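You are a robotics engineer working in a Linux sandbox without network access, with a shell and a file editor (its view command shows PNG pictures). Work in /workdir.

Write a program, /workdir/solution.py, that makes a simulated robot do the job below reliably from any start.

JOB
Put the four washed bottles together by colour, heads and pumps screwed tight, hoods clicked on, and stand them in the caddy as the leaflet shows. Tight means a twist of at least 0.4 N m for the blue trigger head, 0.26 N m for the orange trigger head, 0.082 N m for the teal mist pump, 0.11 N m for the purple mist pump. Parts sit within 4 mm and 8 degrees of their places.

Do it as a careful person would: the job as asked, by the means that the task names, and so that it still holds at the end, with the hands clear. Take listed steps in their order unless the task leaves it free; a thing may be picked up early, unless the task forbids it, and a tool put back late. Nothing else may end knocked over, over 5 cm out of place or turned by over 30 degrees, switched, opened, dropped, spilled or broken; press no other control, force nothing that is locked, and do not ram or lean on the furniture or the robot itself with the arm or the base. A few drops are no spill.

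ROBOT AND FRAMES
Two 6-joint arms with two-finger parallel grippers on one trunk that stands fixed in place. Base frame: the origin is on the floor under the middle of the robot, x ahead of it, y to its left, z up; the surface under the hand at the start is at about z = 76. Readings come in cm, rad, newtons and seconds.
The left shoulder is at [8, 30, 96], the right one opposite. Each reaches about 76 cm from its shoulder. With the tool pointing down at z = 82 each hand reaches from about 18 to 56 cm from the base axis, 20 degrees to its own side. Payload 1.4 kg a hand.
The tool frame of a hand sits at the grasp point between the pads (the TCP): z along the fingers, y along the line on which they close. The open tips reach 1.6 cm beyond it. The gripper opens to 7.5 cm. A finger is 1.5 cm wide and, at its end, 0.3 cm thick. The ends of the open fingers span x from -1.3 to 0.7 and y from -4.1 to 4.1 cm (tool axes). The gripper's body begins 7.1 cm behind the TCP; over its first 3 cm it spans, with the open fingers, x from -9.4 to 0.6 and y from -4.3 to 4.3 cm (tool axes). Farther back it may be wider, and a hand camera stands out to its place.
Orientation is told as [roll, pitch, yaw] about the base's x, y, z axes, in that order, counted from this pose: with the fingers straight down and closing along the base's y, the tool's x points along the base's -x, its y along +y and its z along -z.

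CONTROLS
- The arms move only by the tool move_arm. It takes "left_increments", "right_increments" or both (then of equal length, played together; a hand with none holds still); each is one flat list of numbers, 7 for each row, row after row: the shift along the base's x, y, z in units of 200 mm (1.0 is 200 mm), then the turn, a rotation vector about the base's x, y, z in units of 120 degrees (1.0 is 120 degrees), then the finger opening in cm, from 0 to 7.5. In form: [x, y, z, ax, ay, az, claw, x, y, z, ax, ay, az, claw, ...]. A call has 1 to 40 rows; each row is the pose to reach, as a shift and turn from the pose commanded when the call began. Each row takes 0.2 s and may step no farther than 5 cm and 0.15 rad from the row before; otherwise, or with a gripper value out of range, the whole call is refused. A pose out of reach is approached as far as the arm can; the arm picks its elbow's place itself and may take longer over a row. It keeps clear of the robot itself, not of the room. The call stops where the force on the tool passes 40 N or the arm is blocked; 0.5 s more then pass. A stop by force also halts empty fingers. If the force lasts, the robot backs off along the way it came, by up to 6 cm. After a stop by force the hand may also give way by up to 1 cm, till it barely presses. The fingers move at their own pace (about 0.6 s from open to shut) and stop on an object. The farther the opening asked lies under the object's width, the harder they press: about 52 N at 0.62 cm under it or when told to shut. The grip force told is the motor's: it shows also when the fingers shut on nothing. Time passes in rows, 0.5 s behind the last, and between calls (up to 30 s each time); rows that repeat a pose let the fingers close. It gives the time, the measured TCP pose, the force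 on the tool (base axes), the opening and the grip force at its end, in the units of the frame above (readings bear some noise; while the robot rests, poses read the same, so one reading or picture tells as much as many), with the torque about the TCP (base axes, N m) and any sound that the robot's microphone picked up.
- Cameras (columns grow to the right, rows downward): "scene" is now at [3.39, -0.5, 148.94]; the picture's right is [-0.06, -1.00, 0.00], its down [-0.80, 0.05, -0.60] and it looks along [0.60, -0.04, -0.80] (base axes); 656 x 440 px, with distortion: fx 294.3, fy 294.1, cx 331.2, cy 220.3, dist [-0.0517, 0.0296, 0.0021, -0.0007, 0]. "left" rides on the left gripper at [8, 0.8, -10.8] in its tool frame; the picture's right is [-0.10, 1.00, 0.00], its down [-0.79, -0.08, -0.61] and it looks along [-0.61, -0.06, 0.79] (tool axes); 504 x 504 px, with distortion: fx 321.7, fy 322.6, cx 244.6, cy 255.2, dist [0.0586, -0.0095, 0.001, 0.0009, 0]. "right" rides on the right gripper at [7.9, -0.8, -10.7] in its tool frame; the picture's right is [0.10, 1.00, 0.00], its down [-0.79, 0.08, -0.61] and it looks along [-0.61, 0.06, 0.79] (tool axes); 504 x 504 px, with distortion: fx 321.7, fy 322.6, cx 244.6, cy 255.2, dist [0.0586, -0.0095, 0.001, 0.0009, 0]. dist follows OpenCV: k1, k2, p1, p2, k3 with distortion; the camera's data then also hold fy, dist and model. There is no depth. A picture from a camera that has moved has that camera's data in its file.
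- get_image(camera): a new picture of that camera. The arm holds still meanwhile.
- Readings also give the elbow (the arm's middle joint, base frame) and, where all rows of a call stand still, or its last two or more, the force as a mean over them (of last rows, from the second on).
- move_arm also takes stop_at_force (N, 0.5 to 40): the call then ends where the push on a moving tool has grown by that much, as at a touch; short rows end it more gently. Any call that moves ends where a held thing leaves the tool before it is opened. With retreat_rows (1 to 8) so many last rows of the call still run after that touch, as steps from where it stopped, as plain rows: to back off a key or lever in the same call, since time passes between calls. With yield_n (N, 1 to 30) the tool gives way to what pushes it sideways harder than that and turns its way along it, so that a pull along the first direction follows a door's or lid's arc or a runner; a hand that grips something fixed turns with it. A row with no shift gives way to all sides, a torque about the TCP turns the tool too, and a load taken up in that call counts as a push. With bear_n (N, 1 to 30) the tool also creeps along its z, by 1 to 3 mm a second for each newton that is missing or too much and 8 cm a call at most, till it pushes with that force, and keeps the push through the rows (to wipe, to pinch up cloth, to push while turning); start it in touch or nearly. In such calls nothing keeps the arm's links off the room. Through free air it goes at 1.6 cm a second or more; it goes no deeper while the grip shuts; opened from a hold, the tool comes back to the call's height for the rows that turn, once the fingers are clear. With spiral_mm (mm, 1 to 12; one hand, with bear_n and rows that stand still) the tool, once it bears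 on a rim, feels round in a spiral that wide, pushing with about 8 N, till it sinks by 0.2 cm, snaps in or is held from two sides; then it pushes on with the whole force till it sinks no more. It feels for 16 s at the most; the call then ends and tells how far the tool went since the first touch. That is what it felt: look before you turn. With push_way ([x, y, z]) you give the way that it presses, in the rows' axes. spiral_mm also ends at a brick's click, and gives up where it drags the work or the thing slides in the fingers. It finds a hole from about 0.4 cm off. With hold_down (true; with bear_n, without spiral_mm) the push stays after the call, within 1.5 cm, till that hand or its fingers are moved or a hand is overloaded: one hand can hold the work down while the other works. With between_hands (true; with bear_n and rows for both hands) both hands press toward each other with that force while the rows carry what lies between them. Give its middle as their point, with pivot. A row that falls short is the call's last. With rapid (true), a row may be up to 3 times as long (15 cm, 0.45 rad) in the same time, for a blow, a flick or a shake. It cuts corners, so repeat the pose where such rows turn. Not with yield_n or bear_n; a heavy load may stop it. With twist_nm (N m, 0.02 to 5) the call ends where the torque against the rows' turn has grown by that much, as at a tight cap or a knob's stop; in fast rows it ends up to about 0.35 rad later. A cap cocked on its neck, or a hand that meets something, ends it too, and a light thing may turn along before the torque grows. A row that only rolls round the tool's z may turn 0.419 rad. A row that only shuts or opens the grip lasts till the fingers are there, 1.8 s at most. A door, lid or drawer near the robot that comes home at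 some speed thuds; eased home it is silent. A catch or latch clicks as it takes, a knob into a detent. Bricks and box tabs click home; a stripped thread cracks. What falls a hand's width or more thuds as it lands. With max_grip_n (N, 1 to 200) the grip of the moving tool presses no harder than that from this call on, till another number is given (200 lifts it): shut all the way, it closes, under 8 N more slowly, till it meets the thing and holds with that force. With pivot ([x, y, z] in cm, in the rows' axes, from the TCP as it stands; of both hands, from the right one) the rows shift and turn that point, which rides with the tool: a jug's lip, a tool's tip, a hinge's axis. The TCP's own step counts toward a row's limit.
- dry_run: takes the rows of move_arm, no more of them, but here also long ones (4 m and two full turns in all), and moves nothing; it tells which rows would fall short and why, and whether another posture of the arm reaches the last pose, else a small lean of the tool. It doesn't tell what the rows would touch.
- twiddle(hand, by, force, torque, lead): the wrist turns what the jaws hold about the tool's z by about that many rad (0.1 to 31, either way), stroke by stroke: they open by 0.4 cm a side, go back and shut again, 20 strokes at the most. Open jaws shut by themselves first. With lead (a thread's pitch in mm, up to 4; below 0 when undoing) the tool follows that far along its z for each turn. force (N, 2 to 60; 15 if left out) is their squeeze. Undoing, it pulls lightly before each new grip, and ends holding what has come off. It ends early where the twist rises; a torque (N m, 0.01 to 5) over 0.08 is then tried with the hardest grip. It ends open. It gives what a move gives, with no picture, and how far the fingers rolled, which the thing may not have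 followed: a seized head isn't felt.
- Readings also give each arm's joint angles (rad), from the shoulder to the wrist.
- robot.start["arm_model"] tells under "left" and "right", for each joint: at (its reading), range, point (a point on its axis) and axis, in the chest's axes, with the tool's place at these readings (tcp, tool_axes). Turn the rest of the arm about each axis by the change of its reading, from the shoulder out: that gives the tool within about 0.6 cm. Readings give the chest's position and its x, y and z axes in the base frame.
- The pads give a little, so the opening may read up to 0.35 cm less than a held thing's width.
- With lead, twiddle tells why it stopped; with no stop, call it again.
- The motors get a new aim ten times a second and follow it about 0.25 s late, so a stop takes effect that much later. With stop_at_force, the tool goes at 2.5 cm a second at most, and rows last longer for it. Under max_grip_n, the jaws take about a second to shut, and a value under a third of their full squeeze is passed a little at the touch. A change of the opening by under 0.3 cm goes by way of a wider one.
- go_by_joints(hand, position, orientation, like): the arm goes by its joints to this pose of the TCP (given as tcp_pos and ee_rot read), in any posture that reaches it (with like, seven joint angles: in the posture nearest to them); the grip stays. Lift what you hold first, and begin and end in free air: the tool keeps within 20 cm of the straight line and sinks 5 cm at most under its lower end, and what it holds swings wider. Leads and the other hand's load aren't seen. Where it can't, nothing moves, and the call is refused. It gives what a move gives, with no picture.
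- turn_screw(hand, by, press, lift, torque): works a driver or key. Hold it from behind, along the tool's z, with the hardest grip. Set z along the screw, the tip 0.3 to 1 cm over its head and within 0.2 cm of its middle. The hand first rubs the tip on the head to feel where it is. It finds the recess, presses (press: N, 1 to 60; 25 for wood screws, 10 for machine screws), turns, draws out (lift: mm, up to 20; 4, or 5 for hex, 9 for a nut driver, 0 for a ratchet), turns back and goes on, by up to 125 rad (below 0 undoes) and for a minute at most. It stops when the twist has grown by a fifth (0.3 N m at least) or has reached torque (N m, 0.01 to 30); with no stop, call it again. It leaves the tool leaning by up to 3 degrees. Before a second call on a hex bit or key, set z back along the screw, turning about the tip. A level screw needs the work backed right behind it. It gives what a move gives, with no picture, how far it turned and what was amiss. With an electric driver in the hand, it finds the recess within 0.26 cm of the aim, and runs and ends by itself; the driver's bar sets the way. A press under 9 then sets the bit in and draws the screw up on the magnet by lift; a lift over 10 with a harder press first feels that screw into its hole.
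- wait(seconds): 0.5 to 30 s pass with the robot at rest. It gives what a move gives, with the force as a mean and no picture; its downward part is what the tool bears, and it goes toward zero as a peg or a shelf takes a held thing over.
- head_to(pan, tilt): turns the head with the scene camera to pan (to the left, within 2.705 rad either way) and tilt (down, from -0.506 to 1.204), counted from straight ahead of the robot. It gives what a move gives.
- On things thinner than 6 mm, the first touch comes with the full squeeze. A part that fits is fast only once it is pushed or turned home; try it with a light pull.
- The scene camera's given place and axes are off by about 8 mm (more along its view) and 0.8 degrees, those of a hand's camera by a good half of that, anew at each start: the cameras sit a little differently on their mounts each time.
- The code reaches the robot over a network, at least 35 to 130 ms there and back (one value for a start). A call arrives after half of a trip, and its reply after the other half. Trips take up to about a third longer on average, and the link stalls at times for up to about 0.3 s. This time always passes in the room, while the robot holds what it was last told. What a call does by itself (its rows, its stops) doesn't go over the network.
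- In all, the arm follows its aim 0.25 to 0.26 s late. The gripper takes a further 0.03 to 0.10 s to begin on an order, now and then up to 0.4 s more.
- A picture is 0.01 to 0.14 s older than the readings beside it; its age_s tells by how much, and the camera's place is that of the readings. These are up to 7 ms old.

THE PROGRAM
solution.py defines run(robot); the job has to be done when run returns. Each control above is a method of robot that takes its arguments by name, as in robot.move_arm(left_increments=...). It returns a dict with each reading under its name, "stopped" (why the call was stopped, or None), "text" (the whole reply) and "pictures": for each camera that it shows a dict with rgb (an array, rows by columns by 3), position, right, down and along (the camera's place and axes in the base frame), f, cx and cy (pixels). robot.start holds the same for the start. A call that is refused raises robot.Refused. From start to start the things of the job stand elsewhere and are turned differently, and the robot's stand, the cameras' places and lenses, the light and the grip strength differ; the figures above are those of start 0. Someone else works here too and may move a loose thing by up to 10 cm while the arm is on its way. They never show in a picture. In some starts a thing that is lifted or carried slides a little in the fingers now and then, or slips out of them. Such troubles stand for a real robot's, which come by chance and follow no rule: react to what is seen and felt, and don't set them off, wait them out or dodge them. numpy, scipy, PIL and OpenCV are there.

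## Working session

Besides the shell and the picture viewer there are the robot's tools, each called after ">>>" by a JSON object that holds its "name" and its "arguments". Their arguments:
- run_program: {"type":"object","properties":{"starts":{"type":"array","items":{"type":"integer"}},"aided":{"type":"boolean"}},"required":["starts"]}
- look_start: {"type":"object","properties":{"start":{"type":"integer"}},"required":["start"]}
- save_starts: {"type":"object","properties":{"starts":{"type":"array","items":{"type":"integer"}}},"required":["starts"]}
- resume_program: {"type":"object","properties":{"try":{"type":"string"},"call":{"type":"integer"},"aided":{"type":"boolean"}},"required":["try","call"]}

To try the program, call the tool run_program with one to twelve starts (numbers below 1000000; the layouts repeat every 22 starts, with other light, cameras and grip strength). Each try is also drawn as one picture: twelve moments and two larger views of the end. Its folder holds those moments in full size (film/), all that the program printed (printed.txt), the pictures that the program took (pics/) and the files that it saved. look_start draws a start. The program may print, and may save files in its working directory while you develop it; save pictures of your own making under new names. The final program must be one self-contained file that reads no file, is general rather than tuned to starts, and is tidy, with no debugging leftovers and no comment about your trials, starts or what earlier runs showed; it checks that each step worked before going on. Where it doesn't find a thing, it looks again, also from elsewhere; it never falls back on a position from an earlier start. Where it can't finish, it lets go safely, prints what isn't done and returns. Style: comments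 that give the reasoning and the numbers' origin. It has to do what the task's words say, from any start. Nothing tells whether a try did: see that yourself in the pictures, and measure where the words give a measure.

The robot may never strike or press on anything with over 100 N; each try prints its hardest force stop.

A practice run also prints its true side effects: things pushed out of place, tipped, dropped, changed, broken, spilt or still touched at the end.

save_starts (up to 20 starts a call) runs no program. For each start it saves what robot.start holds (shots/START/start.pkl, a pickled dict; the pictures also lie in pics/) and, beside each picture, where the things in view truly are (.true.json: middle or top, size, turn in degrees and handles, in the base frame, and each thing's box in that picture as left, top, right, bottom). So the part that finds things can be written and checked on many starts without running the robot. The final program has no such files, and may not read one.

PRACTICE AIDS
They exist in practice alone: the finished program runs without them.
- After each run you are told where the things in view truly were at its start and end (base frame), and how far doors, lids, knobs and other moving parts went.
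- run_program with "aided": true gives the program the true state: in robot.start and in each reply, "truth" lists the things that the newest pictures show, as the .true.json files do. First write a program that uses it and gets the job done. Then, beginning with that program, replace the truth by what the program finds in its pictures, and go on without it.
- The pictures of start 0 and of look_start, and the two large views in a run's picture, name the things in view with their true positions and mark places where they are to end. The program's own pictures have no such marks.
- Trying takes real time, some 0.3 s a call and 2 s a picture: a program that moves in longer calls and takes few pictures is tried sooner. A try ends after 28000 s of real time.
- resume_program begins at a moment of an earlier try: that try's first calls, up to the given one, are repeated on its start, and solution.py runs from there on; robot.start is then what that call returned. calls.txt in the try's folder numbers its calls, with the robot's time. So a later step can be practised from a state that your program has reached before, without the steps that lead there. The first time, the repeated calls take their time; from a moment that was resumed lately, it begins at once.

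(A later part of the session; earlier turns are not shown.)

```bash
cd /workdir; cat src/g_plan.py
```

```text
# ---------------------------------------------------------------------------------------------
# Room for an arm, and ways through it
# ---------------------------------------------------------------------------------------------

@lru_cache(None)
def probes(hand):
    """Points over a hand, the way each moves as the fingers open, and the margin each keeps.
    They lie closest at the fingertips; the margin grows with their spacing."""
    groups = [(PALM.skin(1.5), 0), (CAMERA_BODY[hand].skin(1.2), 0)]
    for side, shape in FINGERS.items():
        groups += [(solid.skin(spacing), side) for solid, spacing in zip(shape.solids, (0.4, 0.8, 1.2))]
    points = np.vstack([p for p, _ in groups])
    sides = np.concatenate([np.full(len(p), side) for p, side in groups])
    return points, np.outer(sides, [0, 0.5, 0]), np.clip(-0.07 * (points[:, 2] + 1), 0, 0.7)


def hand_points(hand, T, opening):
    points, slide, margin = probes(hand)
    return carry(T, points + np.multiply.outer(opening, slide)), margin


def gaps(points, obstacles, reach, floor=True):
    flat = points.reshape(-1, 3)
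    found = np.minimum(flat[:, 2] - ground(flat, 0.2), reach) if floor else np.full(len(flat), float(reach))
    low, high = flat.min(0) - reach, flat.max(0) + reach
    for shape, T in obstacles:
        corners = carry(T, shape.corners)
        if (corners.max(0) > low).all() and (corners.min(0) < high).all():
            found = np.minimum(found, shape.gap(T, flat, reach))
    return found.reshape(points.shape[:-1])


def limb_clearance(arm, q, opening, obstacles):
    """Balls stand for the wrist, the motor beside it and the forearm."""
    joints = arm.body(q)[0]
    wrist, bend, elbow, way = joints[:, 3], joints[:, 2], joints[:, 1], arm.motor_way(joints)
    balls = [wrist + k * way for k in (0, 4, 6.5)] + [(wrist + bend) / 2 + 4 * way]
    balls += [bend + k * (elbow - bend) for k in (0, 0.2, 0.4, 0.6)]
    return np.minimum(gaps(np.stack(balls, 1), obstacles, 6.3).min(-1) - 4.3, off_trunk(arm, q, opening))


def clearance(arm, q, opening, obstacles, load=None):
    """The least distance, up to 2 cm, of the arm from obstacles and bench in each of the postures q.
    load is a held shape with its pose in the tool frame."""
    T = arm.tool(q)
    points, margin = hand_points(arm.hand, T, opening)
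    least = np.minimum((gaps(points, obstacles, 2.7) - margin).min(-1), limb_clearance(arm, q, opening, obstacles))
    if load:
        least = np.minimum(least, gaps(carry(T @ load[1], load[0].skin(0.7)), obstacles, 2).min(-1))
    return least


def extremes(T, opening):
    """The outermost corners of fingers and camera: enough for quick tests of many tool poses."""
    corners = np.array([[-0.6, 0.2, 1.4], [0.7, 0.2, 1.4], [-9.5, 2.4, -6], [0.8, 2.4, -6]])
    corners = corners + np.multiply.outer(opening, [[0, 0.5, 0]])
    camera = [[x, y, z] for x, z in ((10.1, -11.2), (8.7, -9.3), (7.9, -12.9)) for y in (-2, 2)]
    camera = np.broadcast_to(camera, corners.shape[:-2] + (6, 3))
    return carry(T, np.concatenate([corners, corners * [1, -1, 1], camera], -2))


def above_bench(T, opening):
    points = extremes(T, opening)
    return (points[..., 2] - ground(points)).min(-1)


def off_trunk(arm, q, opening):
    """The robot keeps off itself by its own readings, so this test does without the calibration."""
    return gaps(extremes(forward(arm.hand, q), opening), [(TRUNK, HOME)], 2, False).min(-1)


def densely(waypoints):
    """A path through postures in steps of about a centimetre at the hand."""
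    return np.vstack([np.linspace(a, b, int(norm((b - a) * [45, 45, 35, 25, 18, 10])) + 2)
                      for a, b in zip(waypoints, waypoints[1:])])


def find_path(arm, start, goal, opening, obstacles, load, margin, ceiling):
    """A way between two postures that keeps a margin from obstacles: straight if it can be, else
    lifted by as little as will do, else by way of a random posture. Near its ends it may be as tight
    as they are; away from them the hand stays more than ceiling above the bench."""
    def clear(waypoints):
        path = densely(waypoints)
        count, T = np.arange(len(path)), arm.tool(path)
        height, aside = above_bench(T, opening), norm(T[:, None, :2, 3] - T[[0, -1], :2, 3], axis=2)
        if (height < np.minimum(ceiling, (height[[0, -1]] + 1.2 * aside).min(1) - 2)).any():
            return None
        need = np.minimum(margin, np.minimum(ends[0] + 0.06 * margin * count, ends[1] + 0.06 * margin * count[::-1]) - 0.15)
        for part in (count[3::6], count):
            if len(part) and (clearance(arm, path[part], opening, obstacles, load) < need[part]).any():
                return None
        return path

    def raised(q, height):
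        for back in np.linspace(0, 1, 6):  # the higher it goes, the less far the arm reaches
            T = arm.tool(q)
            inward = unit((arm.body(q)[0][0] - T[:3, 3]) * [1, 1, 0])
            lifted = arm.posture(shifted(T, height * (UP + back * inward)))
            if leeway(lifted) > 0.05:
                return lifted
        return q + [0, -0.02 * height, 0, 0, 0, 0]

    def choices():
        yield [start, goal]
        for height in (3, 6, 10, 15, 20):
            first, last, middle = (raised(q, height) for q in (start, goal, (start + goal) / 2))
            yield from ([start, middle, goal], [start, first, goal], [start, last, goal],
                        [start, first, last, goal], [start, first, raised((first + last) / 2, 5), last, goal])
        for k in range(150):
            first, last = raised(start, RNG.uniform(0, 14)), raised(goal, RNG.uniform(0, 14))
            middle = first + RNG.uniform(0.2, 0.8) * (last - first) + RNG.normal(0, 0.15 + k / 400, 6)
            if leeway(middle) > 0.05:
                yield [start, first, middle, last, goal] if k % 3 else [start, middle, goal]

    ends = clearance(arm, np.array([start, goal]), opening, obstacles, load)
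    return next((path for path in map(clear, choices()) if path is not None), None)


TALLEST = 16.5  # a finished bottle or a head in the rack stands no higher above the bench


def surroundings(cell, arm):
    return FIXTURES + cell.loose(arm.held) + cell.other(arm).shapes()


def standing_by(cell, arm, *without):
    """What stands round an arm once the other one is parked."""
    return FIXTURES + cell.loose(*without) + cell.other(arm).shapes(PARKED)


def travel(cell, arm, goal):
    """While something is lost it may stand anywhere, so the hand then goes over the top if it can."""
    load, obstacles = (arm.held.shape, arm.grip) if arm.held else None, surroundings(cell, arm)
    for margin, ceiling in [(1.2, TALLEST)] * cell.wary + [(1.2, 0), (0.4, 0)]:
        path = find_path(arm, arm.q, goal, arm.opening, obstacles, load, margin, ceiling)
        if path is not None:
            break
    else:
        raise Failed(f'no clear way for the {arm.hand} arm')
    arm.refuge = None
    stopped = cell.follow(arm, path, 0.4 if margin < 1 else 0.7 if load else 1)
    if stopped:
        raise Failed(f'the {arm.hand} arm stopped on its way: {stopped}')


def retreat(cell, arm):
    """Takes a hand back from among things, letting go of whatever it has not properly taken."""
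    if arm.pick and not arm.held:
        cell.jaws(arm, max(arm.pick.opening, arm.opening))
        arm.pick = None
    refuge, arm.refuge = arm.refuge, None
    if refuge is not None:
        cell.line(arm, refuge, stop_at_force=25)


def park(cell, *arms):
    for arm in arms:
        if not arm.parked:
            travel(cell, arm, PARKED)


# ---------------------------------------------------------------------------------------------
# Choosing a grasp that works both where a thing is and where it is to go
# ---------------------------------------------------------------------------------------------

BACK = 4.5  # the straight part of an approach or retreat


class Grasps:
    """Random grasps round the axis of a shape at pose T: tool (the tool's pose in the shape's
    frame), the width between the pads, the opening to come in with, and a merit. They keep off
    the bench there and at some pose of the goal. A grasp's lean is the angle between the fingers
    and the way down the axis."""

    def __init__(self, shape, T, count, goal=None, handles=None):
        usable = [h for h in shape.handles if (handles is None or h[0] in handles) and (goal is None or goal.allows(h[0]))]
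        chosen = RNG.integers(len(usable), size=count)
        what, low, high, self.width = (np.array(column)[chosen] for column in zip(*usable))
        frame = np.where((what == 'nozzle')[:, None, None], NOZZLE, HOME)
        self.opening = np.minimum(self.width + RNG.choice([0.6, 0.9, 1.4, 2.2], count), FULL_OPEN)
        z, way, up = RNG.uniform(low, high), RNG.choice([-1, 1], count), (T[2, :3] @ frame[:, :3, :3]).T
        # On a lying handle the fingers close about level and come from above.
        turn, lean = np.where(abs(up[2]) < 0.7, [
            np.arctan2(up[1], up[0]) + RNG.normal(size=count) * RNG.choice([0.06, 0.4], count),
            np.arccos(up[2].clip(-1, 1)) + RNG.uniform(-1.4, 1.4, count)
        ], [RNG.uniform(0, 2 * np.pi, count),
            RNG.uniform(0, 2, count) * (RNG.random(count) > 0.04) + (np.pi - 2) * (up[2] < 0)])
        turn = np.where(np.isin(what, ('shroud', 'nozzle')), np.round(turn / np.pi) * np.pi, turn)  # flat sides
        lean = lean * (goal is None or not goal.from_above)
        contact = np.c_[RNG.uniform(-0.7, 0.1, count) * abs(np.sin(lean)), np.zeros(count), RNG.uniform(-1.2, 0.9, count)]
        self.tool = (frame @ pose(np.outer(z, UP)) @ spin(2, turn) @ spin(1, lean) @ spin(2, np.pi * (way < 0))
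                     @ TOOL_DOWN @ pose(-contact))
        # Few grasps on a low thing clear the bench by chance, so the pads slide up till they do.
        for rest in [T] + ([goal.poses[RNG.integers(len(goal.poses), size=count)]] if goal else []):
            placed = rest @ self.tool
            short = np.clip(RNG.uniform(0.22, 0.45, count) - above_bench(placed, self.opening), 0, 3)
            self.tool = self.tool @ pose(short[:, None] * placed[:, 2, :3] * [1, 0, 1])
        # A round handle touches a pad along a line. The longer that is, the less the thing can
        # swivel; the deeper inside the pad, the less a small error matters.
        on_handle = inv(frame) @ self.tool
        line = on_handle[:, 2, 3:] + np.linspace(-2.4, 2.4, 25)
        x, _, ahead = np.moveaxis(carry(inv(on_handle), line[..., None] * UP), -1, 0)
        depth = np.min([1.4 - ahead, 0.7 - x, 0.77 * (x + 0.6) + 0.64 * (1.4 - ahead), x + 1.9, ahead + 2.6], 0)
        depth[(line < low[:, None]) | (line > high[:, None])] = 0
        length, depth = 0.2 * (depth > 0.1).sum(1), depth.max(1)
        self.merit = (0.6 * np.minimum(length, 2.2) + 2.5 * np.minimum(depth, 0.7)
                      - (what == 'neck') - (what == 'tube') * (1.5 - 0.2 * z) - 0.5 * (what == 'nozzle'))
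        self.what, self.twists = what, (lean == 0) & (what == ('collar' if shape.round else 'shroud'))
        self.keep((length > 0.7) & (depth > 0.35))

    def keep(self, which):
        for name, column in vars(self).items():
            setattr(self, name, column[which])

    def fits(self, hand, shape, i):
        """How far the open fingers stay from the rest of the thing on their way in; below zero
        if they would hit it, or shut on anything but the handle."""
        def least(T, opening):
            points, margin = hand_points(hand, T, opening)
            return (gaps(points, [(shape, HOME)], 1.5, False) - margin / 2).min(-1)
        found = np.min([least(backed(self.tool[i], back), self.opening[i]) for back in (0, 1.2, 2.8)], 0)
        return np.where(least(self.tool[i], self.width[i] + 0.2) < -0.03, -1, found)


def backed(T, by):
    return T @ pose([0, 0, -by])


def lift_needed(cell, thing, T):
    """How far a thing at pose T has to rise to come free, or None if something is over it."""
    if thing.kinds[0] in TUBE and T[2, 2] > 0.98 and T[2, 3] > 83:
        return TUBE[thing.kinds[0]] + 0.9  # it hangs by its tube in a rack or a neck
    if thing.kinds[0] == 'body' and in_caddy(T):
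        return 5.0
    skin = carry(T, thing.shape.skin(0.4))
    rising = gaps(skin + np.arange(0, 13, 0.4)[:, None, None] * UP, FIXTURES + cell.loose(thing), 1, False)
    # It may brush along what it touches now, and a light touch on the way only nudges it.
    if (rising >= np.minimum(rising[0] - 0.1, 0)).all():
        return 3.0


def reachable(arm, T, opening, lift):
    """Leeway of the arm at tool poses T, backed off from them and lifted; -1 if the hand would
    meet the bench or the robot's own plate."""
    found = np.where(above_bench(T, opening) > 0.2, 9.0, -1)
    for other in (lambda A: A, lambda A: backed(A, BACK), lambda A: shifted(A, lift * UP)):
        i = np.flatnonzero(found > 0.03)
        poses = other(T[i])
        x, _, z = np.moveaxis(extremes(inv(arm.base) @ poses, opening[i]), -1, 0)
        off_plate = ((x > PLATE[0] + 0.3) | (z > PLATE[1] + 0.3)).all(-1)
        found[i] = np.where(off_plate, np.minimum(found[i], leeway(arm.posture(poses))), -1)
    return found


def room(arm, T, opening, width, lift, obstacles):
    """Clearance of the open hand coming in to T, and of the shut one as it lifts."""
    found = np.full(len(T), 2.0)
    stages = [(backed(T, back), opening) for back in (0, 1.5, 3, BACK)]
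    stages += [(shifted(T, by * UP), width) for by in np.linspace(0, lift, int(lift / 1.6) + 2)[1:]]
    for poses, jaws in stages:
        i = np.flatnonzero(found > 0.1)
        if len(i):
            found[i] = np.minimum(found[i], clearance(arm, arm.posture(poses[i]), jaws[i], obstacles))
    return found


def comfort(arm, T, leeways, gap):
    """The merit of tool poses. Across the body the readings err most, and a camera that looks
    upward sees no furniture to put that right."""
    across = -SIDE[arm.hand] * (inv(arm.base) @ T)[..., 1, 3]
    return (5 * np.minimum(leeways, 0.3) + 4 * np.minimum(gap, 0.4) + 0.7 * np.minimum(gap, 1)
            - 0.07 * np.maximum(across, 0) - 1.5 * ramp((T @ arm.mount)[..., 2, 2], -0.55, 0.1))


class Pick:
    """One way to take a thing, and perhaps to put it somewhere."""

    def __init__(self, arm, grasps, i, lift, merit):
        self.arm, self.lift, self.merit, self.goal = arm, lift, merit, None
        for name in ('tool', 'width', 'opening', 'what', 'twists'):
            setattr(self, name, getattr(grasps, name)[i])


def batches(order, size=120, most=2400):
    return [order[k:k + size] for k in range(0, min(len(order), most), size)]


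def find_picks(arm, shape, T, lift, obstacles, grasps, wanted=60):
    """The best grasps that can take a shape from pose T."""
    if not len(grasps.tool):
        return []
    tools, picks = T @ grasps.tool, []
    leeways = reachable(arm, tools, grasps.opening, lift)
    hopes = grasps.merit + comfort(arm, tools, leeways, above_bench(tools, grasps.opening))
    order = np.argsort(-hopes - RNG.uniform(0, 1, len(tools)))
    for i in batches(order[leeways[order] > 0.06]):
        i = i[clearance(arm, arm.posture(tools[i]), grasps.opening[i], obstacles) > 0.1]
        if len(i):
            gap = grasps.fits(arm.hand, shape, i)
            i, gap = i[gap > 0.15], gap[gap > 0.15]
        if len(i):
            gap = np.minimum(gap, room(arm, tools[i], grasps.opening[i], grasps.width[i], lift, obstacles))
            merits = grasps.merit[i] + comfort(arm, tools[i], leeways[i], gap)
            picks += [Pick(arm, grasps, k, lift, merit) for k, merit in zip(i[gap > 0.15], merits[gap > 0.15])]
        if len(picks) >= wanted:
            break
    return sorted(picks, key=lambda p: -p.merit)


class Goal:
    """Poses at any of which a thing may be set down from drop cm above, with a merit for each. The
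    work there may need the fingers straight from above, or gain by a grasp that can twist. For a
    mere stopover any handle will do."""

    def __init__(self, poses, drop, merits=0.0, from_above=False, twisting=0.0, stopover=False):
        self.poses, self.drop = poses.reshape(-1, 4, 4), drop
        self.merits = np.zeros(len(self.poses)) + merits
        self.from_above, self.twisting, self.stopover = from_above, twisting, stopover

    def allows(self, handle):
        return self.stopover or handle not in MAKESHIFT


def turned(T, count=24):
    """The poses T, each turned about its own z in even steps."""
    return (T.reshape(-1, 1, 4, 4) @ spin(2, np.arange(count) * 2 * np.pi / count)).reshape(-1, 4, 4)


def find_places(picks, goal, obstacles, least=1.0):
    """For each of one arm's picks, the best pose of the goal that it can set the thing at, and that
    one's merit. least scales the margins that are asked for."""
    arm = picks[0].arm
    tools, openings, widths = (np.array([getattr(p, name) for p in picks]) for name in ('tool', 'opening', 'width'))
    T = (goal.poses[None] @ tools[:, None]).reshape(-1, 4, 4)
    grasp, place = np.divmod(np.arange(len(T)), len(goal.poses))
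    leeways = reachable(arm, T, openings[grasp], goal.drop)
    order = np.argsort(-(comfort(arm, T, leeways, 0) + goal.merits[place] + RNG.uniform(0, 1, len(T))))
    best, merits = np.zeros(len(tools), int), np.full(len(tools), -np.inf)
    for k, i in enumerate(batches(order[leeways[order] > 0.06 * least])):
        if k > 5 and merits.max() > -np.inf:
            break
        for j, gap in zip(i, room(arm, T[i], openings[grasp[i]], widths[grasp[i]], goal.drop, obstacles)):
            merit = comfort(arm, T[j], leeways[j], gap) + goal.merits[place[j]]
            if gap > 0.2 * least and merit > merits[grasp[j]]:
                best[grasp[j]], merits[grasp[j]] = place[j], merit
    return goal.poses[best], merits


def serving(arm, grasps, poses, lift):
    """For each of some poses of a thing and each grasp, the arm's leeway there."""
    T = (poses[:, None] @ grasps.tool).reshape(-1, 4, 4)
    return reachable(arm, T, np.tile(grasps.opening, len(poses)), lift).reshape(len(poses), -1)


def keep_serving(arm, grasps, goal, obstacles):
    """Grasps that reach none of a sample of the goal's poses are not worth a closer look."""
    grasps.keep(np.arange(min(len(grasps.tool), 90000 // min(len(goal.poses), 24))))
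    if len(grasps.tool):
        some = goal.poses[RNG.permutation(len(goal.poses))[:90000 // len(grasps.tool)]]
        there = serving(arm, grasps, some, goal.drop).max(0)
        grasps.merit += 3 * np.minimum(there, 0.3) + goal.twisting * grasps.twists
        grasps.keep(there > 0.06)
    if len(goal.poses) == 1 and len(grasps.tool):
        grasps.keep(clearance(arm, arm.posture(goal.poses[0] @ grasps.tool), grasps.opening, obstacles) > 0.15)


def find_transfer(cell, thing, lift, goal):
    """The best Pick, with its goal pose, that takes a thing to the goal in one grasp, or None."""
    found = []
    for arm in cell.free_arms() if len(goal.poses) else ():
        obstacles = standing_by(cell, arm, thing)
        grasps = Grasps(thing.shape, thing.pose, 30000, goal)
        grasps.keep(reachable(arm, thing.pose @ grasps.tool, grasps.opening, lift) > 0.06)
        keep_serving(arm, grasps, goal, obstacles)
        picks = find_picks(arm, thing.shape, thing.pose, lift, obstacles, grasps)
        for pick, place, merit in zip(picks, *find_places(picks, goal, obstacles)) if picks else ():
            pick.goal, pick.merit = place, pick.merit + merit
            found += [pick] * bool(merit > -np.inf)
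    return max(found, key=lambda p: p.merit, default=None)


def find_route(cell, thing, goal):
    """The first Pick on a thing's way to the goal, and whether it leads right there. Failing
    that it leads to a place from which one more grasp does, or two more."""
    lift = lift_needed(cell, thing, thing.pose)
    for regrasps in range(3 if lift else 0):
        goal = stopovers(cell, thing, goal) if regrasps else goal
        pick = find_transfer(cell, thing, lift, goal)
        if pick:
            return pick, not regrasps
    return None, False


def find_place(cell, arm, goal):
    """The best pose of the goal for what an arm holds, or None."""
    arm.pick.tool = inv(arm.grip)
    if len(goal.poses) and goal.allows(arm.pick.what) and (not goal.from_above or angle(-arm.grip[:3, 2], UP) < 0.25):
        place, merit = find_places([arm.pick], goal, standing_by(cell, arm, arm.held), least=0.4)
        return place[0] if merit[0] > -np.inf else None


def on_mat(cell, thing, count, attitudes):
    """Random poses on the mat, each with one of some attitudes (tilt and roll in degrees), and
    how far each stays from everything else."""
    tilt, roll = np.transpose(np.array(attitudes)[RNG.integers(len(attitudes), size=count)]) * DEG
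    T = laid(thing.shape, np.c_[RNG.uniform(*zip(MAT_X, MAT_Y, (-np.pi, np.pi)), (count, 3)), tilt, roll, np.zeros(count)])
    # What lies may roll a little, so it stays farther from the mat's edge.
    corners, border = carry(T, thing.shape.corners[::3]), np.where(tilt > 0.1, 2.5, 0.5)
    T = T[ground(corners, -border[:, None]).min(1) == MAT_TOP]
    points = carry(T, thing.shape.skin(1.5))
    gap = np.minimum(gaps(points, FIXTURES + cell.loose(thing), 5, False), gaps(points, [(TRUNK, cell.base)], 5, False))
    # Under a rack there is room, but no way in from above.
    gap = np.minimum(gap, gaps(points * [1, 1, 0] + 84.2 * UP, [(PUMP_RACK, HOME), (HEAD_RACK, pose(-2.2 * UP))], 5, False)).min(1)
    return T[gap > 1.5], gap[gap > 1.5]


def attitudes(cell, thing):
    """How a thing rests by itself on the mat, as tilt and roll. A round one lies on any side: it
    keeps its present roll, or takes one at which the fingers that hold it are level."""
    arm = cell.holder(thing)
    if not thing.round:
        rolls = [-90, 90]
    elif arm:
        rolls = np.arctan2(*arm.grip[1, :2]) / DEG + np.array([0, 180])
    else:
        rolls = [np.arctan2(thing.pose[2, 1], -thing.pose[2, 0]) / DEG]
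    return [(102 if thing.kinds == ('head',) else 90, roll) for roll in rolls] + [(0, 0)] * (thing.kinds[0] not in TUBE)


def stopovers(cell, thing, goal=None):
    """Places to set a thing down from which a new grasp takes it on to the goal, the better the
    more easily. Standing is better than lying, since it cannot roll."""
    T, gap = on_mat(cell, thing, 1500, attitudes(cell, thing))
    T, gap = T[:250], gap[:250]
    merits = 0.4 * gap + 3 * np.maximum(T[:, 2, 2], 0) - 0.02 * norm(T[:, :3, 3] - thing.middle, axis=1)
    onward = np.full(len(T), float(goal is None))
    for arm in cell.arms.values() if goal and len(goal.poses) else ():
        for lying in np.unique(T[:, 2, :3].round(3), axis=0):
            alike = np.flatnonzero(norm(T[:, 2, :3] - lying, axis=1) < 0.01)
            grasps = Grasps(thing.shape, T[alike[0]], 6000, goal)
            grasps.keep(above_bench(T[alike[0]] @ grasps.tool, grasps.opening) > 0.2)
            keep_serving(arm, grasps, goal, FIXTURES + cell.loose(thing))
            grasps.keep(np.argsort(-grasps.merit - RNG.uniform(0, 2, len(grasps.tool)))[:400])
            if len(grasps.tool):
                grasps.keep((grasps.fits(arm.hand, thing.shape, slice(None)) > 0.2) & ~np.isin(grasps.what, MAKESHIFT))
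            if len(grasps.tool):
                ease = serving(arm, grasps, T[alike], 3)
                onward[alike] = np.maximum(onward[alike], (ease > 0.1).any(1) + np.minimum((ease > 0.2).mean(1), 0.3) * 4)
    return Goal(T[onward > 0], 3, (merits + 3 * onward)[onward > 0], stopover=True)


TOP_GRASP = {'pump': LOOSE['pump'] + 0.7, 'head': LOOSE['head'] + 4.4}  # the TCP above a bottle's bottom
MAT_STROKE = 3.4  # most of the wrist's roll


def unrolled(arm, T, grip):
    """Poses of a thing held with that grip, turned about its axis till the wrist's roll is in mid-range."""
    for _ in range(2):
        T = T @ spin(2, -SIDE[arm.hand] * arm.posture(T @ inv(grip))[..., 5])
    return T


def stations(cell, bottle):
    """Places all along the mat to stand a bottle at for work from straight above, by either hand
    through a whole stroke, with their merits, and whether the first is where it stands already."""
    T, gap = on_mat(cell, bottle, 1200, [(0, 0)])
    obstacles = FIXTURES + cell.loose(bottle)
    stays = bottle.standing and abs(bottle.pose[2, 3] - ground(bottle.middle)) < 0.3 and not cell.holder(bottle)
    if stays:
        T, gap = np.r_[[bottle.pose], T], np.r_[gaps(carry(bottle.pose, bottle.shape.skin(1.5)), obstacles, 5, False).min(), gap]
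    grip = inv(pose(TOP_GRASP[CLOSURE[bottle.colour]] * UP) @ TOOL_DOWN)
    merits = np.full(len(T), -np.inf)
    for arm in cell.arms.values():
        tools = unrolled(arm, T, grip)[:, None] @ spin(2, np.linspace(-1, 1, 5) * MAT_STROKE / 2) @ inv(grip)
        ease = np.minimum(leeway(arm.posture(tools)), leeway(arm.posture(backed(tools, BACK + 1.5)))).min(1)
        i = np.flatnonzero(ease > 0.1)[:120]
        if len(i):
            free = clearance(arm, arm.posture(tools[i].reshape(-1, 4, 4)), 4.5, obstacles).reshape(len(i), -1).min(1)
            merit = 10 * np.minimum(ease[i], 0.25) + free + 0.3 * gap[i] - 0.01 * abs(T[i, 1, 3] + 3)
            merits[i] = np.maximum(merits[i], np.where(free > 0.8, merit, -np.inf))
    least = max(merits.max() - 1.5, 0)
    stays = stays and merits[0] > least - 0.6
    merits[0] += 2.5 * stays  # what moving it would cost
    order = np.argsort(-merits)[:np.sum(merits > least)]
    best = order[np.sort(np.unique(T[order, 1, 3] // 5, return_index=True)[1])]
    if not len(best):
        raise Failed(f'no place to work on the {bottle}')
    return T[best], merits[best], stays
```

```bash
cd /workdir; cat src/g_sight.py src/g_track.py
```

```text
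# ---------------------------------------------------------------------------------------------
# Looking for things
# ---------------------------------------------------------------------------------------------

def look_at(cell, arms, points, distance, earlier=(), without=(), beside=()):
    """A picture of points from about that distance, by whichever of arms shows most of them from
    a side that the earlier views have not. None if no hand can get there. The other arm is parked
    first, unless it is at work; beside is then the room that it needs."""
    target, count, found = points.mean(0), 8000, []
    for arm in arms:
        blockers = FURNITURE + cell.loose(*without) + cell.other(arm).shapes() * bool(beside)
        ways = at(spin(2, RNG.uniform(-np.pi, np.pi, count)) @ spin(1, RNG.uniform(0.6 if beside else 0.2, 1.3, count)), UP)
        far = distance * RNG.uniform(0.85, 1.4, count)
        # The camera aims below the target, which so stays above the fingers in the picture.
        cameras = (pose(target + far[:, None] * ways, swing(UP, -ways))
                   @ spin(2, RNG.uniform(-np.pi, np.pi, count)) @ spin(0, RNG.uniform(-0.45, -0.1, count)))
        postures = arm.posture(cameras @ inv(arm.mount))
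        novelty = np.min([np.sin(angle(ways, v.pose[:3, 3] - target)) for v in earlier] + [np.full(count, 0.9)], 0)
        merits = 1.5 * novelty - far / distance - 0.1 * norm(postures - arm.q, axis=1) + np.minimum(leeway(postures), 0.3)
        usable = (leeway(postures) > 0.12) & (above_bench(cameras @ inv(arm.mount), arm.opening) > 3 + TALLEST * cell.wary)
        chosen = np.flatnonzero(usable)
        chosen = chosen[np.argsort(-merits[chosen] - RNG.uniform(0, 0.7, len(chosen)))[:240 if beside else 80]]
        obstacles = standing_by(cell, arm) + list(beside)
        for i in chosen[clearance(arm, postures[chosen], arm.opening, obstacles) > 1.7][:70] if len(chosen) else ():
            eye, local = cameras[i, :3, 3], carry(inv(cameras[i]), points)
            slope = local[:, :2] / local[:, 2:]
            seen = (abs(slope) < 0.7).all(1) & (slope[:, 1] < 0.35)
            for shape, T in blockers + fingers(cameras[i] @ inv(arm.mount), arm.opening):
                seen &= shape.entry(T, eye, points - eye) > 1
            found.append((merits[i] + 3 * seen.mean(), arm, postures[i]))
    for _, arm, posture in sorted(found, key=lambda f: -f[0])[:3]:
        try:
            if not beside:
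                park(cell, cell.other(arm))
            travel(cell, arm, posture)
            return cell.hand_view(arm)
        except Failed:
            continue


def area(xs, ys):
    return box(np.linspace(*xs, 7), np.linspace(*ys, 7), [MAT_TOP + 1.5])


# Directions spread evenly over the sphere, along a spiral that advances by the golden angle.
SIDES = at(spin(2, 2.39996 * np.arange(160)) @ spin(1, np.arccos(np.linspace(-0.994, 0.994, 160))), UP)


@lru_cache(None)
def looks(shape):
    """How a shape looks from each of SIDES: 56 points spread over what shows, whether each is
    white rather than coloured, and the area shown in cm2. A bottle's label counts as white."""
    middle, size = (shape.low + shape.high) / 2, norm(shape.high - shape.low) / 2
    grid, found = box(*[np.linspace(-size, size, 60)] * 2, [-300]), []
    for side in SIDES:
        eye, rays = middle + 300 * side, grid @ swing(UP, side).T
        entries = np.array([solid.entry(eye, rays, -0.04) for solid in shape.solids])
        hits = np.flatnonzero(entries.min(0) < np.inf)
        i = hits[np.linspace(0, len(hits) - 1, 56).astype(int)]
        points, solids = eye + entries[:, i].min(0)[:, None] * rays[i], entries[:, i].argmin(0)
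        white = np.array([solid.paint not in HUES for solid in shape.solids])[solids]
        if shape.handles[0][0] == 'body':
            white |= abs(points[:, 2] / shape.solids[1].high[2] - 0.37) < 0.25
        found.append((points, white, len(hits) * (2 * size / 59) ** 2))
    return [np.array(column) for column in zip(*found)]


class Evidence:
    """What each pixel of a view says for (up to 1) or against (down to -1) a part being there."""

    CELL = 3  # what lies behind a pixel is worked out for every third one

    def __init__(self, view, known):
        self.view, self.eye, self.maps = view, view.pose[:3, 3], {}
        v, u = np.mgrid[1:view.size[1]:self.CELL, 1:view.size[0]:self.CELL]
        self.rays, self.grid = view.rays(np.c_[u.ravel(), v.ravel()]), u.shape
        floor = (MAT_TOP - self.eye[2]) / np.minimum(self.rays[:, 2], -1e-3)
        points = self.eye + floor[:, None] * self.rays
        on_bench = within(points, (BENCH_X[0], BENCH_Y[0], 0), (BENCH_X[1], BENCH_Y[1], 99))
        plain = self.entry([(PUMP_RACK, HOME, 0.1), (HEAD_RACK, HOME, 0.1), (TRAY, TRAY_POSE, 0.1)])
        # Caddy, leaflet and clutter bear the job's colours too, and so may what lies beyond the bench.
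        busy = self.entry([(s, T, 0.3) for s, T in [(CADDY, HOME), (LEAFLET, HOME)] + CLUTTER])
        self.trust = self.full(np.where((busy > plain) | (busy > floor) & on_bench, 1, 0.4))
        self.depth = np.minimum(plain, busy + 0.5)
        self.leave_out([(s, view.pose @ T, grow + 0.1) for s, T, grow in view.robot] + [(s, T, 0.25) for s, T in known])
        # White shows where it is unlike the mat or the bench behind it.
        self.white = np.zeros_like(self.trust)
        for level in (MAT_TOP, BENCH_TOP):
            behind = self.full(on_bench & (ground(points) == level) & (self.depth == np.inf)) > 0
            if behind.sum() > 500:
                tints = view.tints[behind]
                nearer = norm(tints[:, :2] - np.median(tints[::7, :2], 0), axis=1) - norm(tints[:, :2], axis=1)
                self.white[behind] = np.minimum(np.maximum(nearer / 0.15, -0.8), 0.8 * ramp(tints[:, 2], -0.3, 0.1))

    def entry(self, shapes):
        return np.min([s.entry(T, self.eye, self.rays, grow) for s, T, grow in shapes], 0)

    def leave_out(self, shapes):
        self.depth[self.entry(shapes) < np.inf] = 0
        self.maps = {}

    def full(self, coarse):
        return cv2.resize(np.float32(coarse.reshape(self.grid)), tuple(self.view.size), interpolation=cv2.INTER_NEAREST)

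    def map(self, colour):
        """For each pixel: the evidence for that colour, that for white, and how far one sees there."""
        if colour not in self.maps:
            own, coloured = self.view.paint(colour), np.max([self.view.paint(c) for c in HUES], 0)
            # Another paint may be another thing in front, or a gleam, so it speaks less against this one.
            against = (1 - own) * (1 - 0.7 * np.maximum(coloured, self.white))
            values = np.dstack([own * self.trust - 0.7 * against, 0.5 * self.white * (1 - coloured) - 0.3 * own])
            self.maps[colour] = np.dstack([cv2.GaussianBlur(values, (0, 0), 1), np.where(self.view.lit, self.full(self.depth), 0)])
        return self.maps[colour]

    def rays_through(self, colour, count):
        """Rows of the eye and a ray through a random pixel of that colour."""
        value, _, front = np.moveaxis(self.map(colour), -1, 0)
        pixels = np.argwhere((value > 0.5) & (front > 0))[:, ::-1]
        pixels = pixels[RNG.integers(len(pixels), size=count)] if len(pixels) > 3 else pixels[:0]
        return np.c_[np.tile(self.eye, (len(pixels), 1)), self.view.rays(pixels)]

    def at(self, points, colour, white=False):
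        """The evidence at points, and whether each is in sight."""
        uv, depth = self.view.project(points)
        values = lookup(self.map(colour), uv)
        seen = (depth < values[..., 2]) & (depth > 2) & (uv > 0).all(-1) & (uv < self.view.size).all(-1)
        return np.where(white, values[..., 1], values[..., 0]) * seen, seen

    def of(self, thing, T):
        """For a thing at poses T: the evidence summed over its picture, that at its coloured points
        alone, and the number of these that are in sight."""
        towards = at(inv(T), self.eye) - thing.shape.centre
        points, white, size = (table[np.argmax(towards @ SIDES.T, -1)] for table in looks(thing.shape))
        values, seen = self.at(carry(T, points), thing.colour, white)
        return np.array([values.sum(-1) * size / np.maximum(norm(towards, axis=-1), 12),
                         (values * ~white).sum(-1), (seen & ~white).sum(-1)])


def weigh(evidences, thing, T):
    return sum(e.of(thing, T) for e in evidences)


def laid(shape, guesses):
    """Poses from rows of x, y, yaw, tilt, roll and a height, or 0 for lying on mat or bench."""
    x, y, yaw, tilt, roll, height = guesses.T
    T = pose(np.c_[x, y, 0 * x]) @ spin(2, yaw) @ spin(1, tilt) @ spin(2, roll)
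    corners = carry(T, shape.corners[::3])
    T[:, 2, 3] = np.where(height > 0, height, (ground(corners) - corners[..., 2]).max(1))
    return T


def ways_to_rest(thing):
    """Each as the mean and spread of the tilt in degrees, the height (see laid; None for any), how
    many poses of that kind are tried on the edges, and a handicap for the rarer kinds."""
    leaning = (90, 50, None, 6, 0.04)
    return {'body': [(0, 0, 0, 2, 0), (0, 0, CADDY_FLOOR, 1, 0.03), (95, 7, 0, 4, 0), leaning],
            'hood': [(0, 0, 0, 2, 0), (90, 0, 0, 3, 0.02), leaning],
            'pump': [(0, 0, PUMP_RACK.high[2], 1, 0), (100, 8, 0, 4, 0), (0, 0, MAT_TOP + LOOSE['pump'], 1, 0.01), leaning],
            'head': [(0, 0, HEAD_RACK.high[2], 2, 0), (98, 9, 0, 8, 0), (180, 0, 0, 2, 0.03),
                     (0, 0, MAT_TOP + LOOSE['head'], 2, 0.01), leaning]}[thing.kinds[0]]


def first_guesses(thing, evidences, way):
    """Random poses of one kind, each covering a pixel of the thing's colour."""
    tilt, loose, height, wanted, _ = way
    count = 60000 if height is None else 700 * wanted + 500
    eyes, rays = np.hsplit(np.vstack([e.rays_through(thing.colour, count // len(evidences)) for e in evidences]), 2)
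    if height is None and len(rays):
        # With the height unknown, only spots count that have the colour in the other views too.
        spots = eyes + rays * (RNG.uniform(BENCH_TOP, 92, (len(rays), 1)) - eyes[:, 2:]) / rays[:, 2:]
        agreed = sum(e.at(spots, thing.colour)[0] for e in evidences) + RNG.uniform(0, 1.5, len(spots))
        spots = np.tile(spots[np.argsort(-agreed)[:1500]], (6, 1))
    points, white, _ = looks(thing.shape)
    n, own = len(spots if height is None and len(rays) else rays), points[~white]
    roll = RNG.choice([-90, 90], n) + RNG.normal(0, loose, n)  # a head lies on its side
    guesses = np.c_[np.zeros((n, 2)), RNG.uniform(-np.pi, np.pi, n), RNG.normal(tilt, loose, n) * DEG, roll * DEG,
                    np.full(n, 1 if height is None else height)]
    if n:
        T = laid(thing.shape, guesses)
        points = (T[:, :3, :3] @ own[RNG.integers(len(own), size=n), :, None])[..., 0] + T[:, :3, 3]
        if height is None:
            guesses[:, [0, 1, 5]] += spots - points
        else:
            guesses[:, :2] = (eyes + rays * (points - eyes)[:, 2:] / rays[:, 2:] - points)[:, :2]
    return guesses


def candidates(thing, evidences, way, obstacles):
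    """The likeliest poses of one kind by colour: the best first guesses, bettered by random steps."""
    shape, (tilt, loose, height, wanted, _) = thing.shape, way
    marks = np.array([[0, 0, 0], [3 * (not thing.round), 0, shape.high[2]]])

    def distinct(guesses, scores, count):
        best = np.argsort(-scores)[:1500]
        chosen, guesses, scores, places = [], guesses[best], scores[best], carry(laid(shape, guesses[best]), marks)
        while len(chosen) < count and scores.max() > 0:
            chosen.append(scores.argmax())
            scores[norm(places - places[chosen[-1]], axis=2).max(1) < 0.15 * shape.high[2] + 0.6] = 0
        return guesses[chosen]

    guesses = first_guesses(thing, evidences, way)
    if not len(guesses):
        return []
    scores = weigh(evidences, thing, laid(shape, guesses))[0]
    for size, kept in ((1.2, 40), (1, 24), (0.8, 14), (0.6, 8), (0.5, 6), (0.4, 4), (0.3, 4), (0.2, 4)):
        guesses = distinct(guesses, scores, kept * wanted)
        if not len(guesses):
            return []
        steps = RNG.normal(size=(8 + 160 // kept, len(guesses), 6)) * size * [0.5, 0.5, 0.3, 0.2, 0.25, 0.6 * (height is None)]
        steps[0] = 0
        trials = guesses + steps
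        trials[..., 3] = np.clip(trials[..., 3], (tilt - 2 * loose) * DEG, (tilt + 2 * loose) * DEG)
        scores = weigh(evidences, thing, laid(shape, trials.reshape(-1, 6)))[0].reshape(len(steps), -1)
        guesses, scores = trials[scores.argmax(0), np.arange(len(guesses))], scores.max(0)
    # What is raised or leans needs something to rest on, and nothing reaches deep into something else.
    points = carry(laid(shape, guesses), shape.skin(1.0))
    if height != 0:
        scores[gaps(points, obstacles, 2, False).min(1) > 1.2] = 0
    if not height:
        scores[gaps(points, FURNITURE, 2).min(1) < -1] = 0
    return laid(shape, distinct(guesses, scores, wanted))


def search(cell, thing, evidences):
    """Colours propose poses, and edges choose among them. Leaves the thing at the best pose and
    returns True if that is convincing, else at the most colourful one, or at None."""
    views, found = [e.view for e in evidences], []
    blockers = [(s, T, 0.03) for s, T in FURNITURE + cell.loose(thing)]
    for way in ways_to_rest(thing):
        for guess in candidates(thing, evidences, way, FIXTURES + cell.loose(thing)):
            thing.pose = guess
            for shift, turn in ((0.4, 9), (0.3, 6), (0.2, 3)):
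                cover = spread(shift, turn) if way[1] else resting(thing, shift, turn)
                sight = unit(thing.middle - views[-1].pose[:3, 3])  # along it, one view tells least
                cover[:3, :3] += np.outer(sight, sight) * (3 * shift) ** 2 * (way[2] is None)
                fit = Fit(views, [(thing.shape, thing.pose)], thing.middle, without_spin(thing, cover), blockers, 3)
                thing.pose = fit.move @ thing.pose
                if fit.support < 0.7 - 0.03 * turn:
                    break
            score, agreed, seen = weigh(evidences, thing, thing.pose)
            enough = fit.count > 40 and seen > 12 and agreed > 0.2 * seen
            # A wrong pose matches one view more easily than several.
            single = sum(trace.share for trace in fit.traces) < 1
            found.append((fit.support * enough - way[4] - 0.06 * single, score, thing.pose))
        if found and max(f[0] for f in found) > 0.88:
            break
    # A right pose finds edges under 85 to 100 % of its outline, a wrong one under 75 % at most.
    sure = [f for f in found if f[0] > 0.78]
    cell.note('text', thing, 'search', len(views), np.sort([f[0] for f in found])[::-1][:3])
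    thing.pose = (max(sure, key=lambda f: f[0]) if sure else max(found, key=lambda f: f[1], default=[None] * 3))[2]
    return bool(sure)


# The left and right half of the work. Then, for when nothing hints at a thing: the racks, behind
# the caddy, the tray, and the bench's far left, its two ends and its front edge.
AREAS = [area(*spans) for spans in (((-19, 22), (-8, 48)), ((-19, 14), (-46, -8)), ((0, 14), (-38, -14)), ((4, 15), (-16, 16)),
                                    ((8, 34), (-70, -38)), ((12, 36), (6, 46)), ((-19, 10), (-72, -40)),
                                    ((-19, 14), (38, 60)), ((-19, -4), (-20, 20)))]


def overview(cell):
    """Views of everything, from above whatever may stand on the bench."""
    views, cell.wary = [cell.scene_view()], True
    for hand, points, distance in [('left', AREAS[0], 36)] * 2 + [('right', AREAS[1], 30)] * 2:
        views += filter(None, [look_at(cell, [cell.arms[hand]], points, distance, views)])
    cell.wary = False
    return views


def survey(cell, lost, views):
    """Finds the things in lost, first in the views given, then from as many further places as it
    takes. Those that stay unseen are left without a pose."""
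    for thing in lost:
        thing.pose, thing.missing, thing.inspected = None, True, False
    lost, areas = sorted(lost, key=lambda t: -t.shape.high[2]), itertools.cycle(AREAS[2:])
    for count in range(16):
        # A thing may still be rolling or toppling, so a fresh view is not tied to old ones.
        evidences = [Evidence(view, cell.loose(*lost)) for view in views[-3 if count else 0:]]
        for recent in [evidences, evidences[-2:], evidences[-1:]][:min(count, 2) + 1]:
            # What is found is left out of the evidence, which may clear the way for another part of its colour.
            colours = set(CLOSURE)
            while colours:
                tried, colours = [t for t in lost if t.colour in colours], set()
                for thing in tried:
                    hint = thing.pose if recent is not evidences else None
                    if search(cell, thing, recent):
                        lost.remove(thing)
                        thing.missing = False
                        colours.add(thing.colour)
                        for evidence in evidences:
                            evidence.leave_out([(thing.shape, thing.pose, 0.25)])
                    elif hint is not None:
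                        thing.pose = hint
        if not lost:
            return
        thing = lost[count // 3 % len(lost)]
        if thing.pose is not None and count % 4 < 3:
            points, distance = carry(thing.pose, thing.shape.skin(1.5)), 21
        else:
            points, distance = next(areas), 26
        views = views + list(filter(None, [look_at(cell, cell.free_arms(), points, distance, views[-3:], lost)]))
    for thing in lost:
        thing.pose = None


# ---------------------------------------------------------------------------------------------
# Keeping track of things that have been found
# ---------------------------------------------------------------------------------------------

def without_spin(thing, cover):
    """A round thing's turn about its own axis does not show, so a fit shall leave it alone."""
    keep = np.eye(6)
    if thing.round:
        keep[3:, 3:] -= 0.99 * np.outer(thing.pose[:3, 2], thing.pose[:3, 2])
    return keep @ cover @ keep.T


def resting(thing, shift, turn):
    """Covariance for a thing that may have moved along its support, but hardly off it."""
    if abs(thing.pose[2, 2]) > 0.995:
        return spread([shift, shift, 0.06], [0.7, 0.7, turn])
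    return spread([shift, shift, 0.15], [turn / 2, turn / 2, turn])


def level(thing):
    """What stands on mat, bench or the caddy's floor is truly upright and at that height."""
    floor = CADDY_FLOOR if in_caddy(thing.pose) else ground(thing.middle)
    if thing.standing and thing.kinds[0] not in TUBE and abs(thing.pose[2, 3] - floor) < 0.6:
        thing.pose = pose([*thing.middle[:2], floor], swing(thing.pose[:3, 2], UP) @ thing.pose[:3, :3])


def in_the_way(cell, thing):
    return [(s, T, 0.03) for s, T in FURNITURE + cell.loose(thing)]


def in_view(cell, thing, view):
    return len(Trace(view, [(thing.shape, thing.pose)], thing.middle, in_the_way(cell, thing), 3).uv) > 30


def refit(cell, thing, views, cover, tries=2, least=0.68):
    """Moves a thing's noted pose to where the views show it and returns that Fit, or None if they
    do not show it there."""
    parts, cover = [(thing.shape, thing.pose)], without_spin(thing, cover)
    fit = max((Fit(views, parts, thing.middle, cover, in_the_way(cell, thing), 3) for _ in range(tries)),
              key=lambda f: f.support)
    cell.note('fit', thing, views, fit)
    T = fit.move @ thing.pose
    if fit.count > 20 and fit.support > least and any(agreement(cell, view, thing, T) > 0.2 for view in views):
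        thing.pose, thing.missing = T, False
        return fit


def agreement(cell, view, thing, T):
    """How much of its colour a view shows where a thing at pose T has it; 1 if too little of that is
    in sight. At the right pose this is above 0.25, and nearly always above 0.5."""
    towards = at(inv(T), view.pose[:3, 3]) - thing.shape.centre
    points, white, _ = (table[np.argmax(SIDES @ towards)] for table in looks(thing.shape))
    points = carry(T, points[~white])
    seen = view.shows(points, [(s, A, 0.3) for s, A in FURNITURE + cell.loose(thing) + [(TRAY, TRAY_POSE)]])
    if seen.sum() < 8 or seen.mean() < 0.4:
        return 1.0
    return lookup(view.paint(thing.colour), view.project(points[seen])[0]).mean()


def check(cell, view):
    """Notes the things that a view shows to be gone from their places."""
    for thing in cell.things:
        if thing.pose is not None and not cell.holder(thing) and agreement(cell, view, thing, thing.pose) < 0.2:
            thing.missing = True
            cell.note('text', thing, 'MISSING')
    return view


def look(cell, arm):
    return check(cell, cell.hand_view(arm))


def see_resting(cell, arm, thing, *views):
    """Finds a thing that should rest about where it is noted; failing that, looks wider and wider.
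    One view tells little about some turns, which a wide search would so leave to chance."""
    level(thing)
    if any(in_view(cell, thing, view) for view in views):
        doubt = arm.doubt(arm.q, thing.middle)
        for shift, turn, tries, least in ((0.15, 1.5, 1, 0.85), (0.3, 4, 2, 0.76), (0.7, 10, 4, 0.66)):
            if refit(cell, thing, views, resting(thing, shift, turn) + doubt, tries, least):
                thing.inspected = least > 0.7
                return
        thing.missing = True
    if thing.missing:
        raise Failed(f'the {thing} is not where it was')


def slack(arm, slide, swivel):
    """Covariance of a held thing. Flat pads fix it sideways, but it can slide along them, swivel
    between them, and roll a little about its own axis."""
    axes, thing = np.kron(np.eye(2), arm.pose[:3, :3]), arm.held
    axes[:3, 3:] = np.cross(arm.pose[:3, :3].T, thing.middle - arm.pose[:3, 3]).T
    cover = axes @ spread([slide, 0.05, slide], [0.7, swivel, 0.7]) @ axes.T
    cover[3:, 3:] += np.outer(thing.pose[:3, 2], thing.pose[:3, 2]) * (0.6 * swivel * DEG) ** 2
    return cover


SLIPS = ((0.1, 1.5, 1, 0.86), (0.25, 5, 2, 0.78), (0.6, 14, 5, 0.68))  # slide, swivel, tries, least support


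def see_held(cell, arm, view):
    for slide, swivel, tries, least in SLIPS if in_view(cell, arm.held, view) else ():
        if refit(cell, arm.held, [view], slack(arm, slide, swivel), tries, least):
            arm.grip = inv(arm.pose) @ arm.held.pose
            return True
    return False


def fit_base(cell, view, base, reach=1.0):
    """Fits what a held thing is to go on or in: a bottle, or else the caddy. None if too little shows."""
    shape, T = (base.shape, base.pose) if base else (CADDY, HOME)
    blockers = [blocker for blocker in in_the_way(cell, base) if blocker[0] is not shape]
    fit = Fit([view], [(shape, T)], at(T, shape.high * UP), spread(0.2 * reach, 0.3 * reach), blockers, 3)
    cell.note('text', f'base n{fit.count} sup{fit.support:.2f}', fit.step)
    return fit if fit.count > 60 and fit.support > 0.7 else None


def sight(cell, arm, base, goal=None):
    """Finds exactly how a held thing stands to its base (see fit_base). One camera tells little
    along its line of sight, and a hand's own often does not show the base at all, so the other
    hand looks too. Given the tool's goal it goes where it sees well and is out of the way, else it
    looks from where it is. Each view is tied to the base, so that the arms' errors cancel."""
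    thing, other = arm.held, cell.other(arm)
    views = [look(cell, arm)]
    see_held(cell, arm, views[0])
    if not other.parked:
        views.append(look(cell, other))
    views = [view for view in views if (in_view(cell, base, view) if base else fit_base(cell, view, None))]
    if goal is not None and not other.held:
        low = carry(thing.pose, thing.shape.skin(1.2))
        points = np.vstack([low, low[low[:, 2] < low[:, 2].min() + 5] * [1, 1, 0] + (low[:, 2].min() - 2) * UP])
        beside = [part for T in (arm.pose, goal, backed(goal, BACK)) for part in arm.shapes(arm.posture(T), FULL_OPEN)]
        for _ in range(2 - len(views)):
            views += filter(None, [look_at(cell, [other], points, 23, views, [thing, base], beside)])
    if base:
        see_resting(cell, other if len(views) > 1 else arm, base, *views)
    tied = [(view, fit) for view in views for fit in [fit_base(cell, view, base)] if fit]
    for view, fit in tied:
        view.pose = inv(fit.move) @ view.pose
    pivot, views = thing.middle, [view for view, _ in tied]
    doubt = 1.5 * arm.doubt(arm.q, pivot) + spread(0.08, 0.3)
    for slide, swivel, tries, least in SLIPS if views else ():
        fit = refit(cell, thing, views, slack(arm, slide, swivel) + doubt, tries + 1, least - 0.06)
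        if fit:
            # Part of the difference is the arm's error, the rest lies in the grip.
            seen, cover = thing.pose, np.linalg.inv(fit.weight + fit.prior) + slack(arm, slide, swivel) + spread(0.1, 1)
            arm.learn(arm.q, seen @ inv(arm.grip), np.linalg.inv(cover), pivot)
            arm.grip = inv(arm.tool(arm.q)) @ seen
            arm.locate()
            return True
    return False


def inspect(cell, thing):
    """What lies is seen from close by and from two sides before a grasp is chosen for it."""
    if thing.standing or thing.inspected:
        return
    views = []
    for _ in range(2):
        points = carry(thing.pose, thing.shape.skin(1.5))
        views += filter(None, [look_at(cell, cell.free_arms(), points, 19, views, [thing])])
    if views and not refit(cell, thing, views, spread(0.35, 5), 3):
        thing.missing = True
        raise Failed(f'the {thing} is not where it was')
    thing.inspected = True


def find_missing(cell):
    """Looks for what is gone from its place: from the head, then round where it was, then elsewhere."""
    lost = [thing for thing in cell.things if thing.missing]
    if not lost:
        return
    hints = [thing.middle for thing in lost if thing.pose is not None]
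    for thing in lost:
        thing.pose = None
    cell.wary = True
    try:
        park(cell, *cell.arms.values())
        views = [check(cell, cell.scene_view())]
        for x, y, _ in hints[:2]:
            views += filter(None, [look_at(cell, cell.free_arms(), area((x - 9, x + 9), (y - 9, y + 9)), 27, views)])
    finally:
        cell.wary = False
    survey(cell, [thing for thing in cell.things if thing.missing], views)
```

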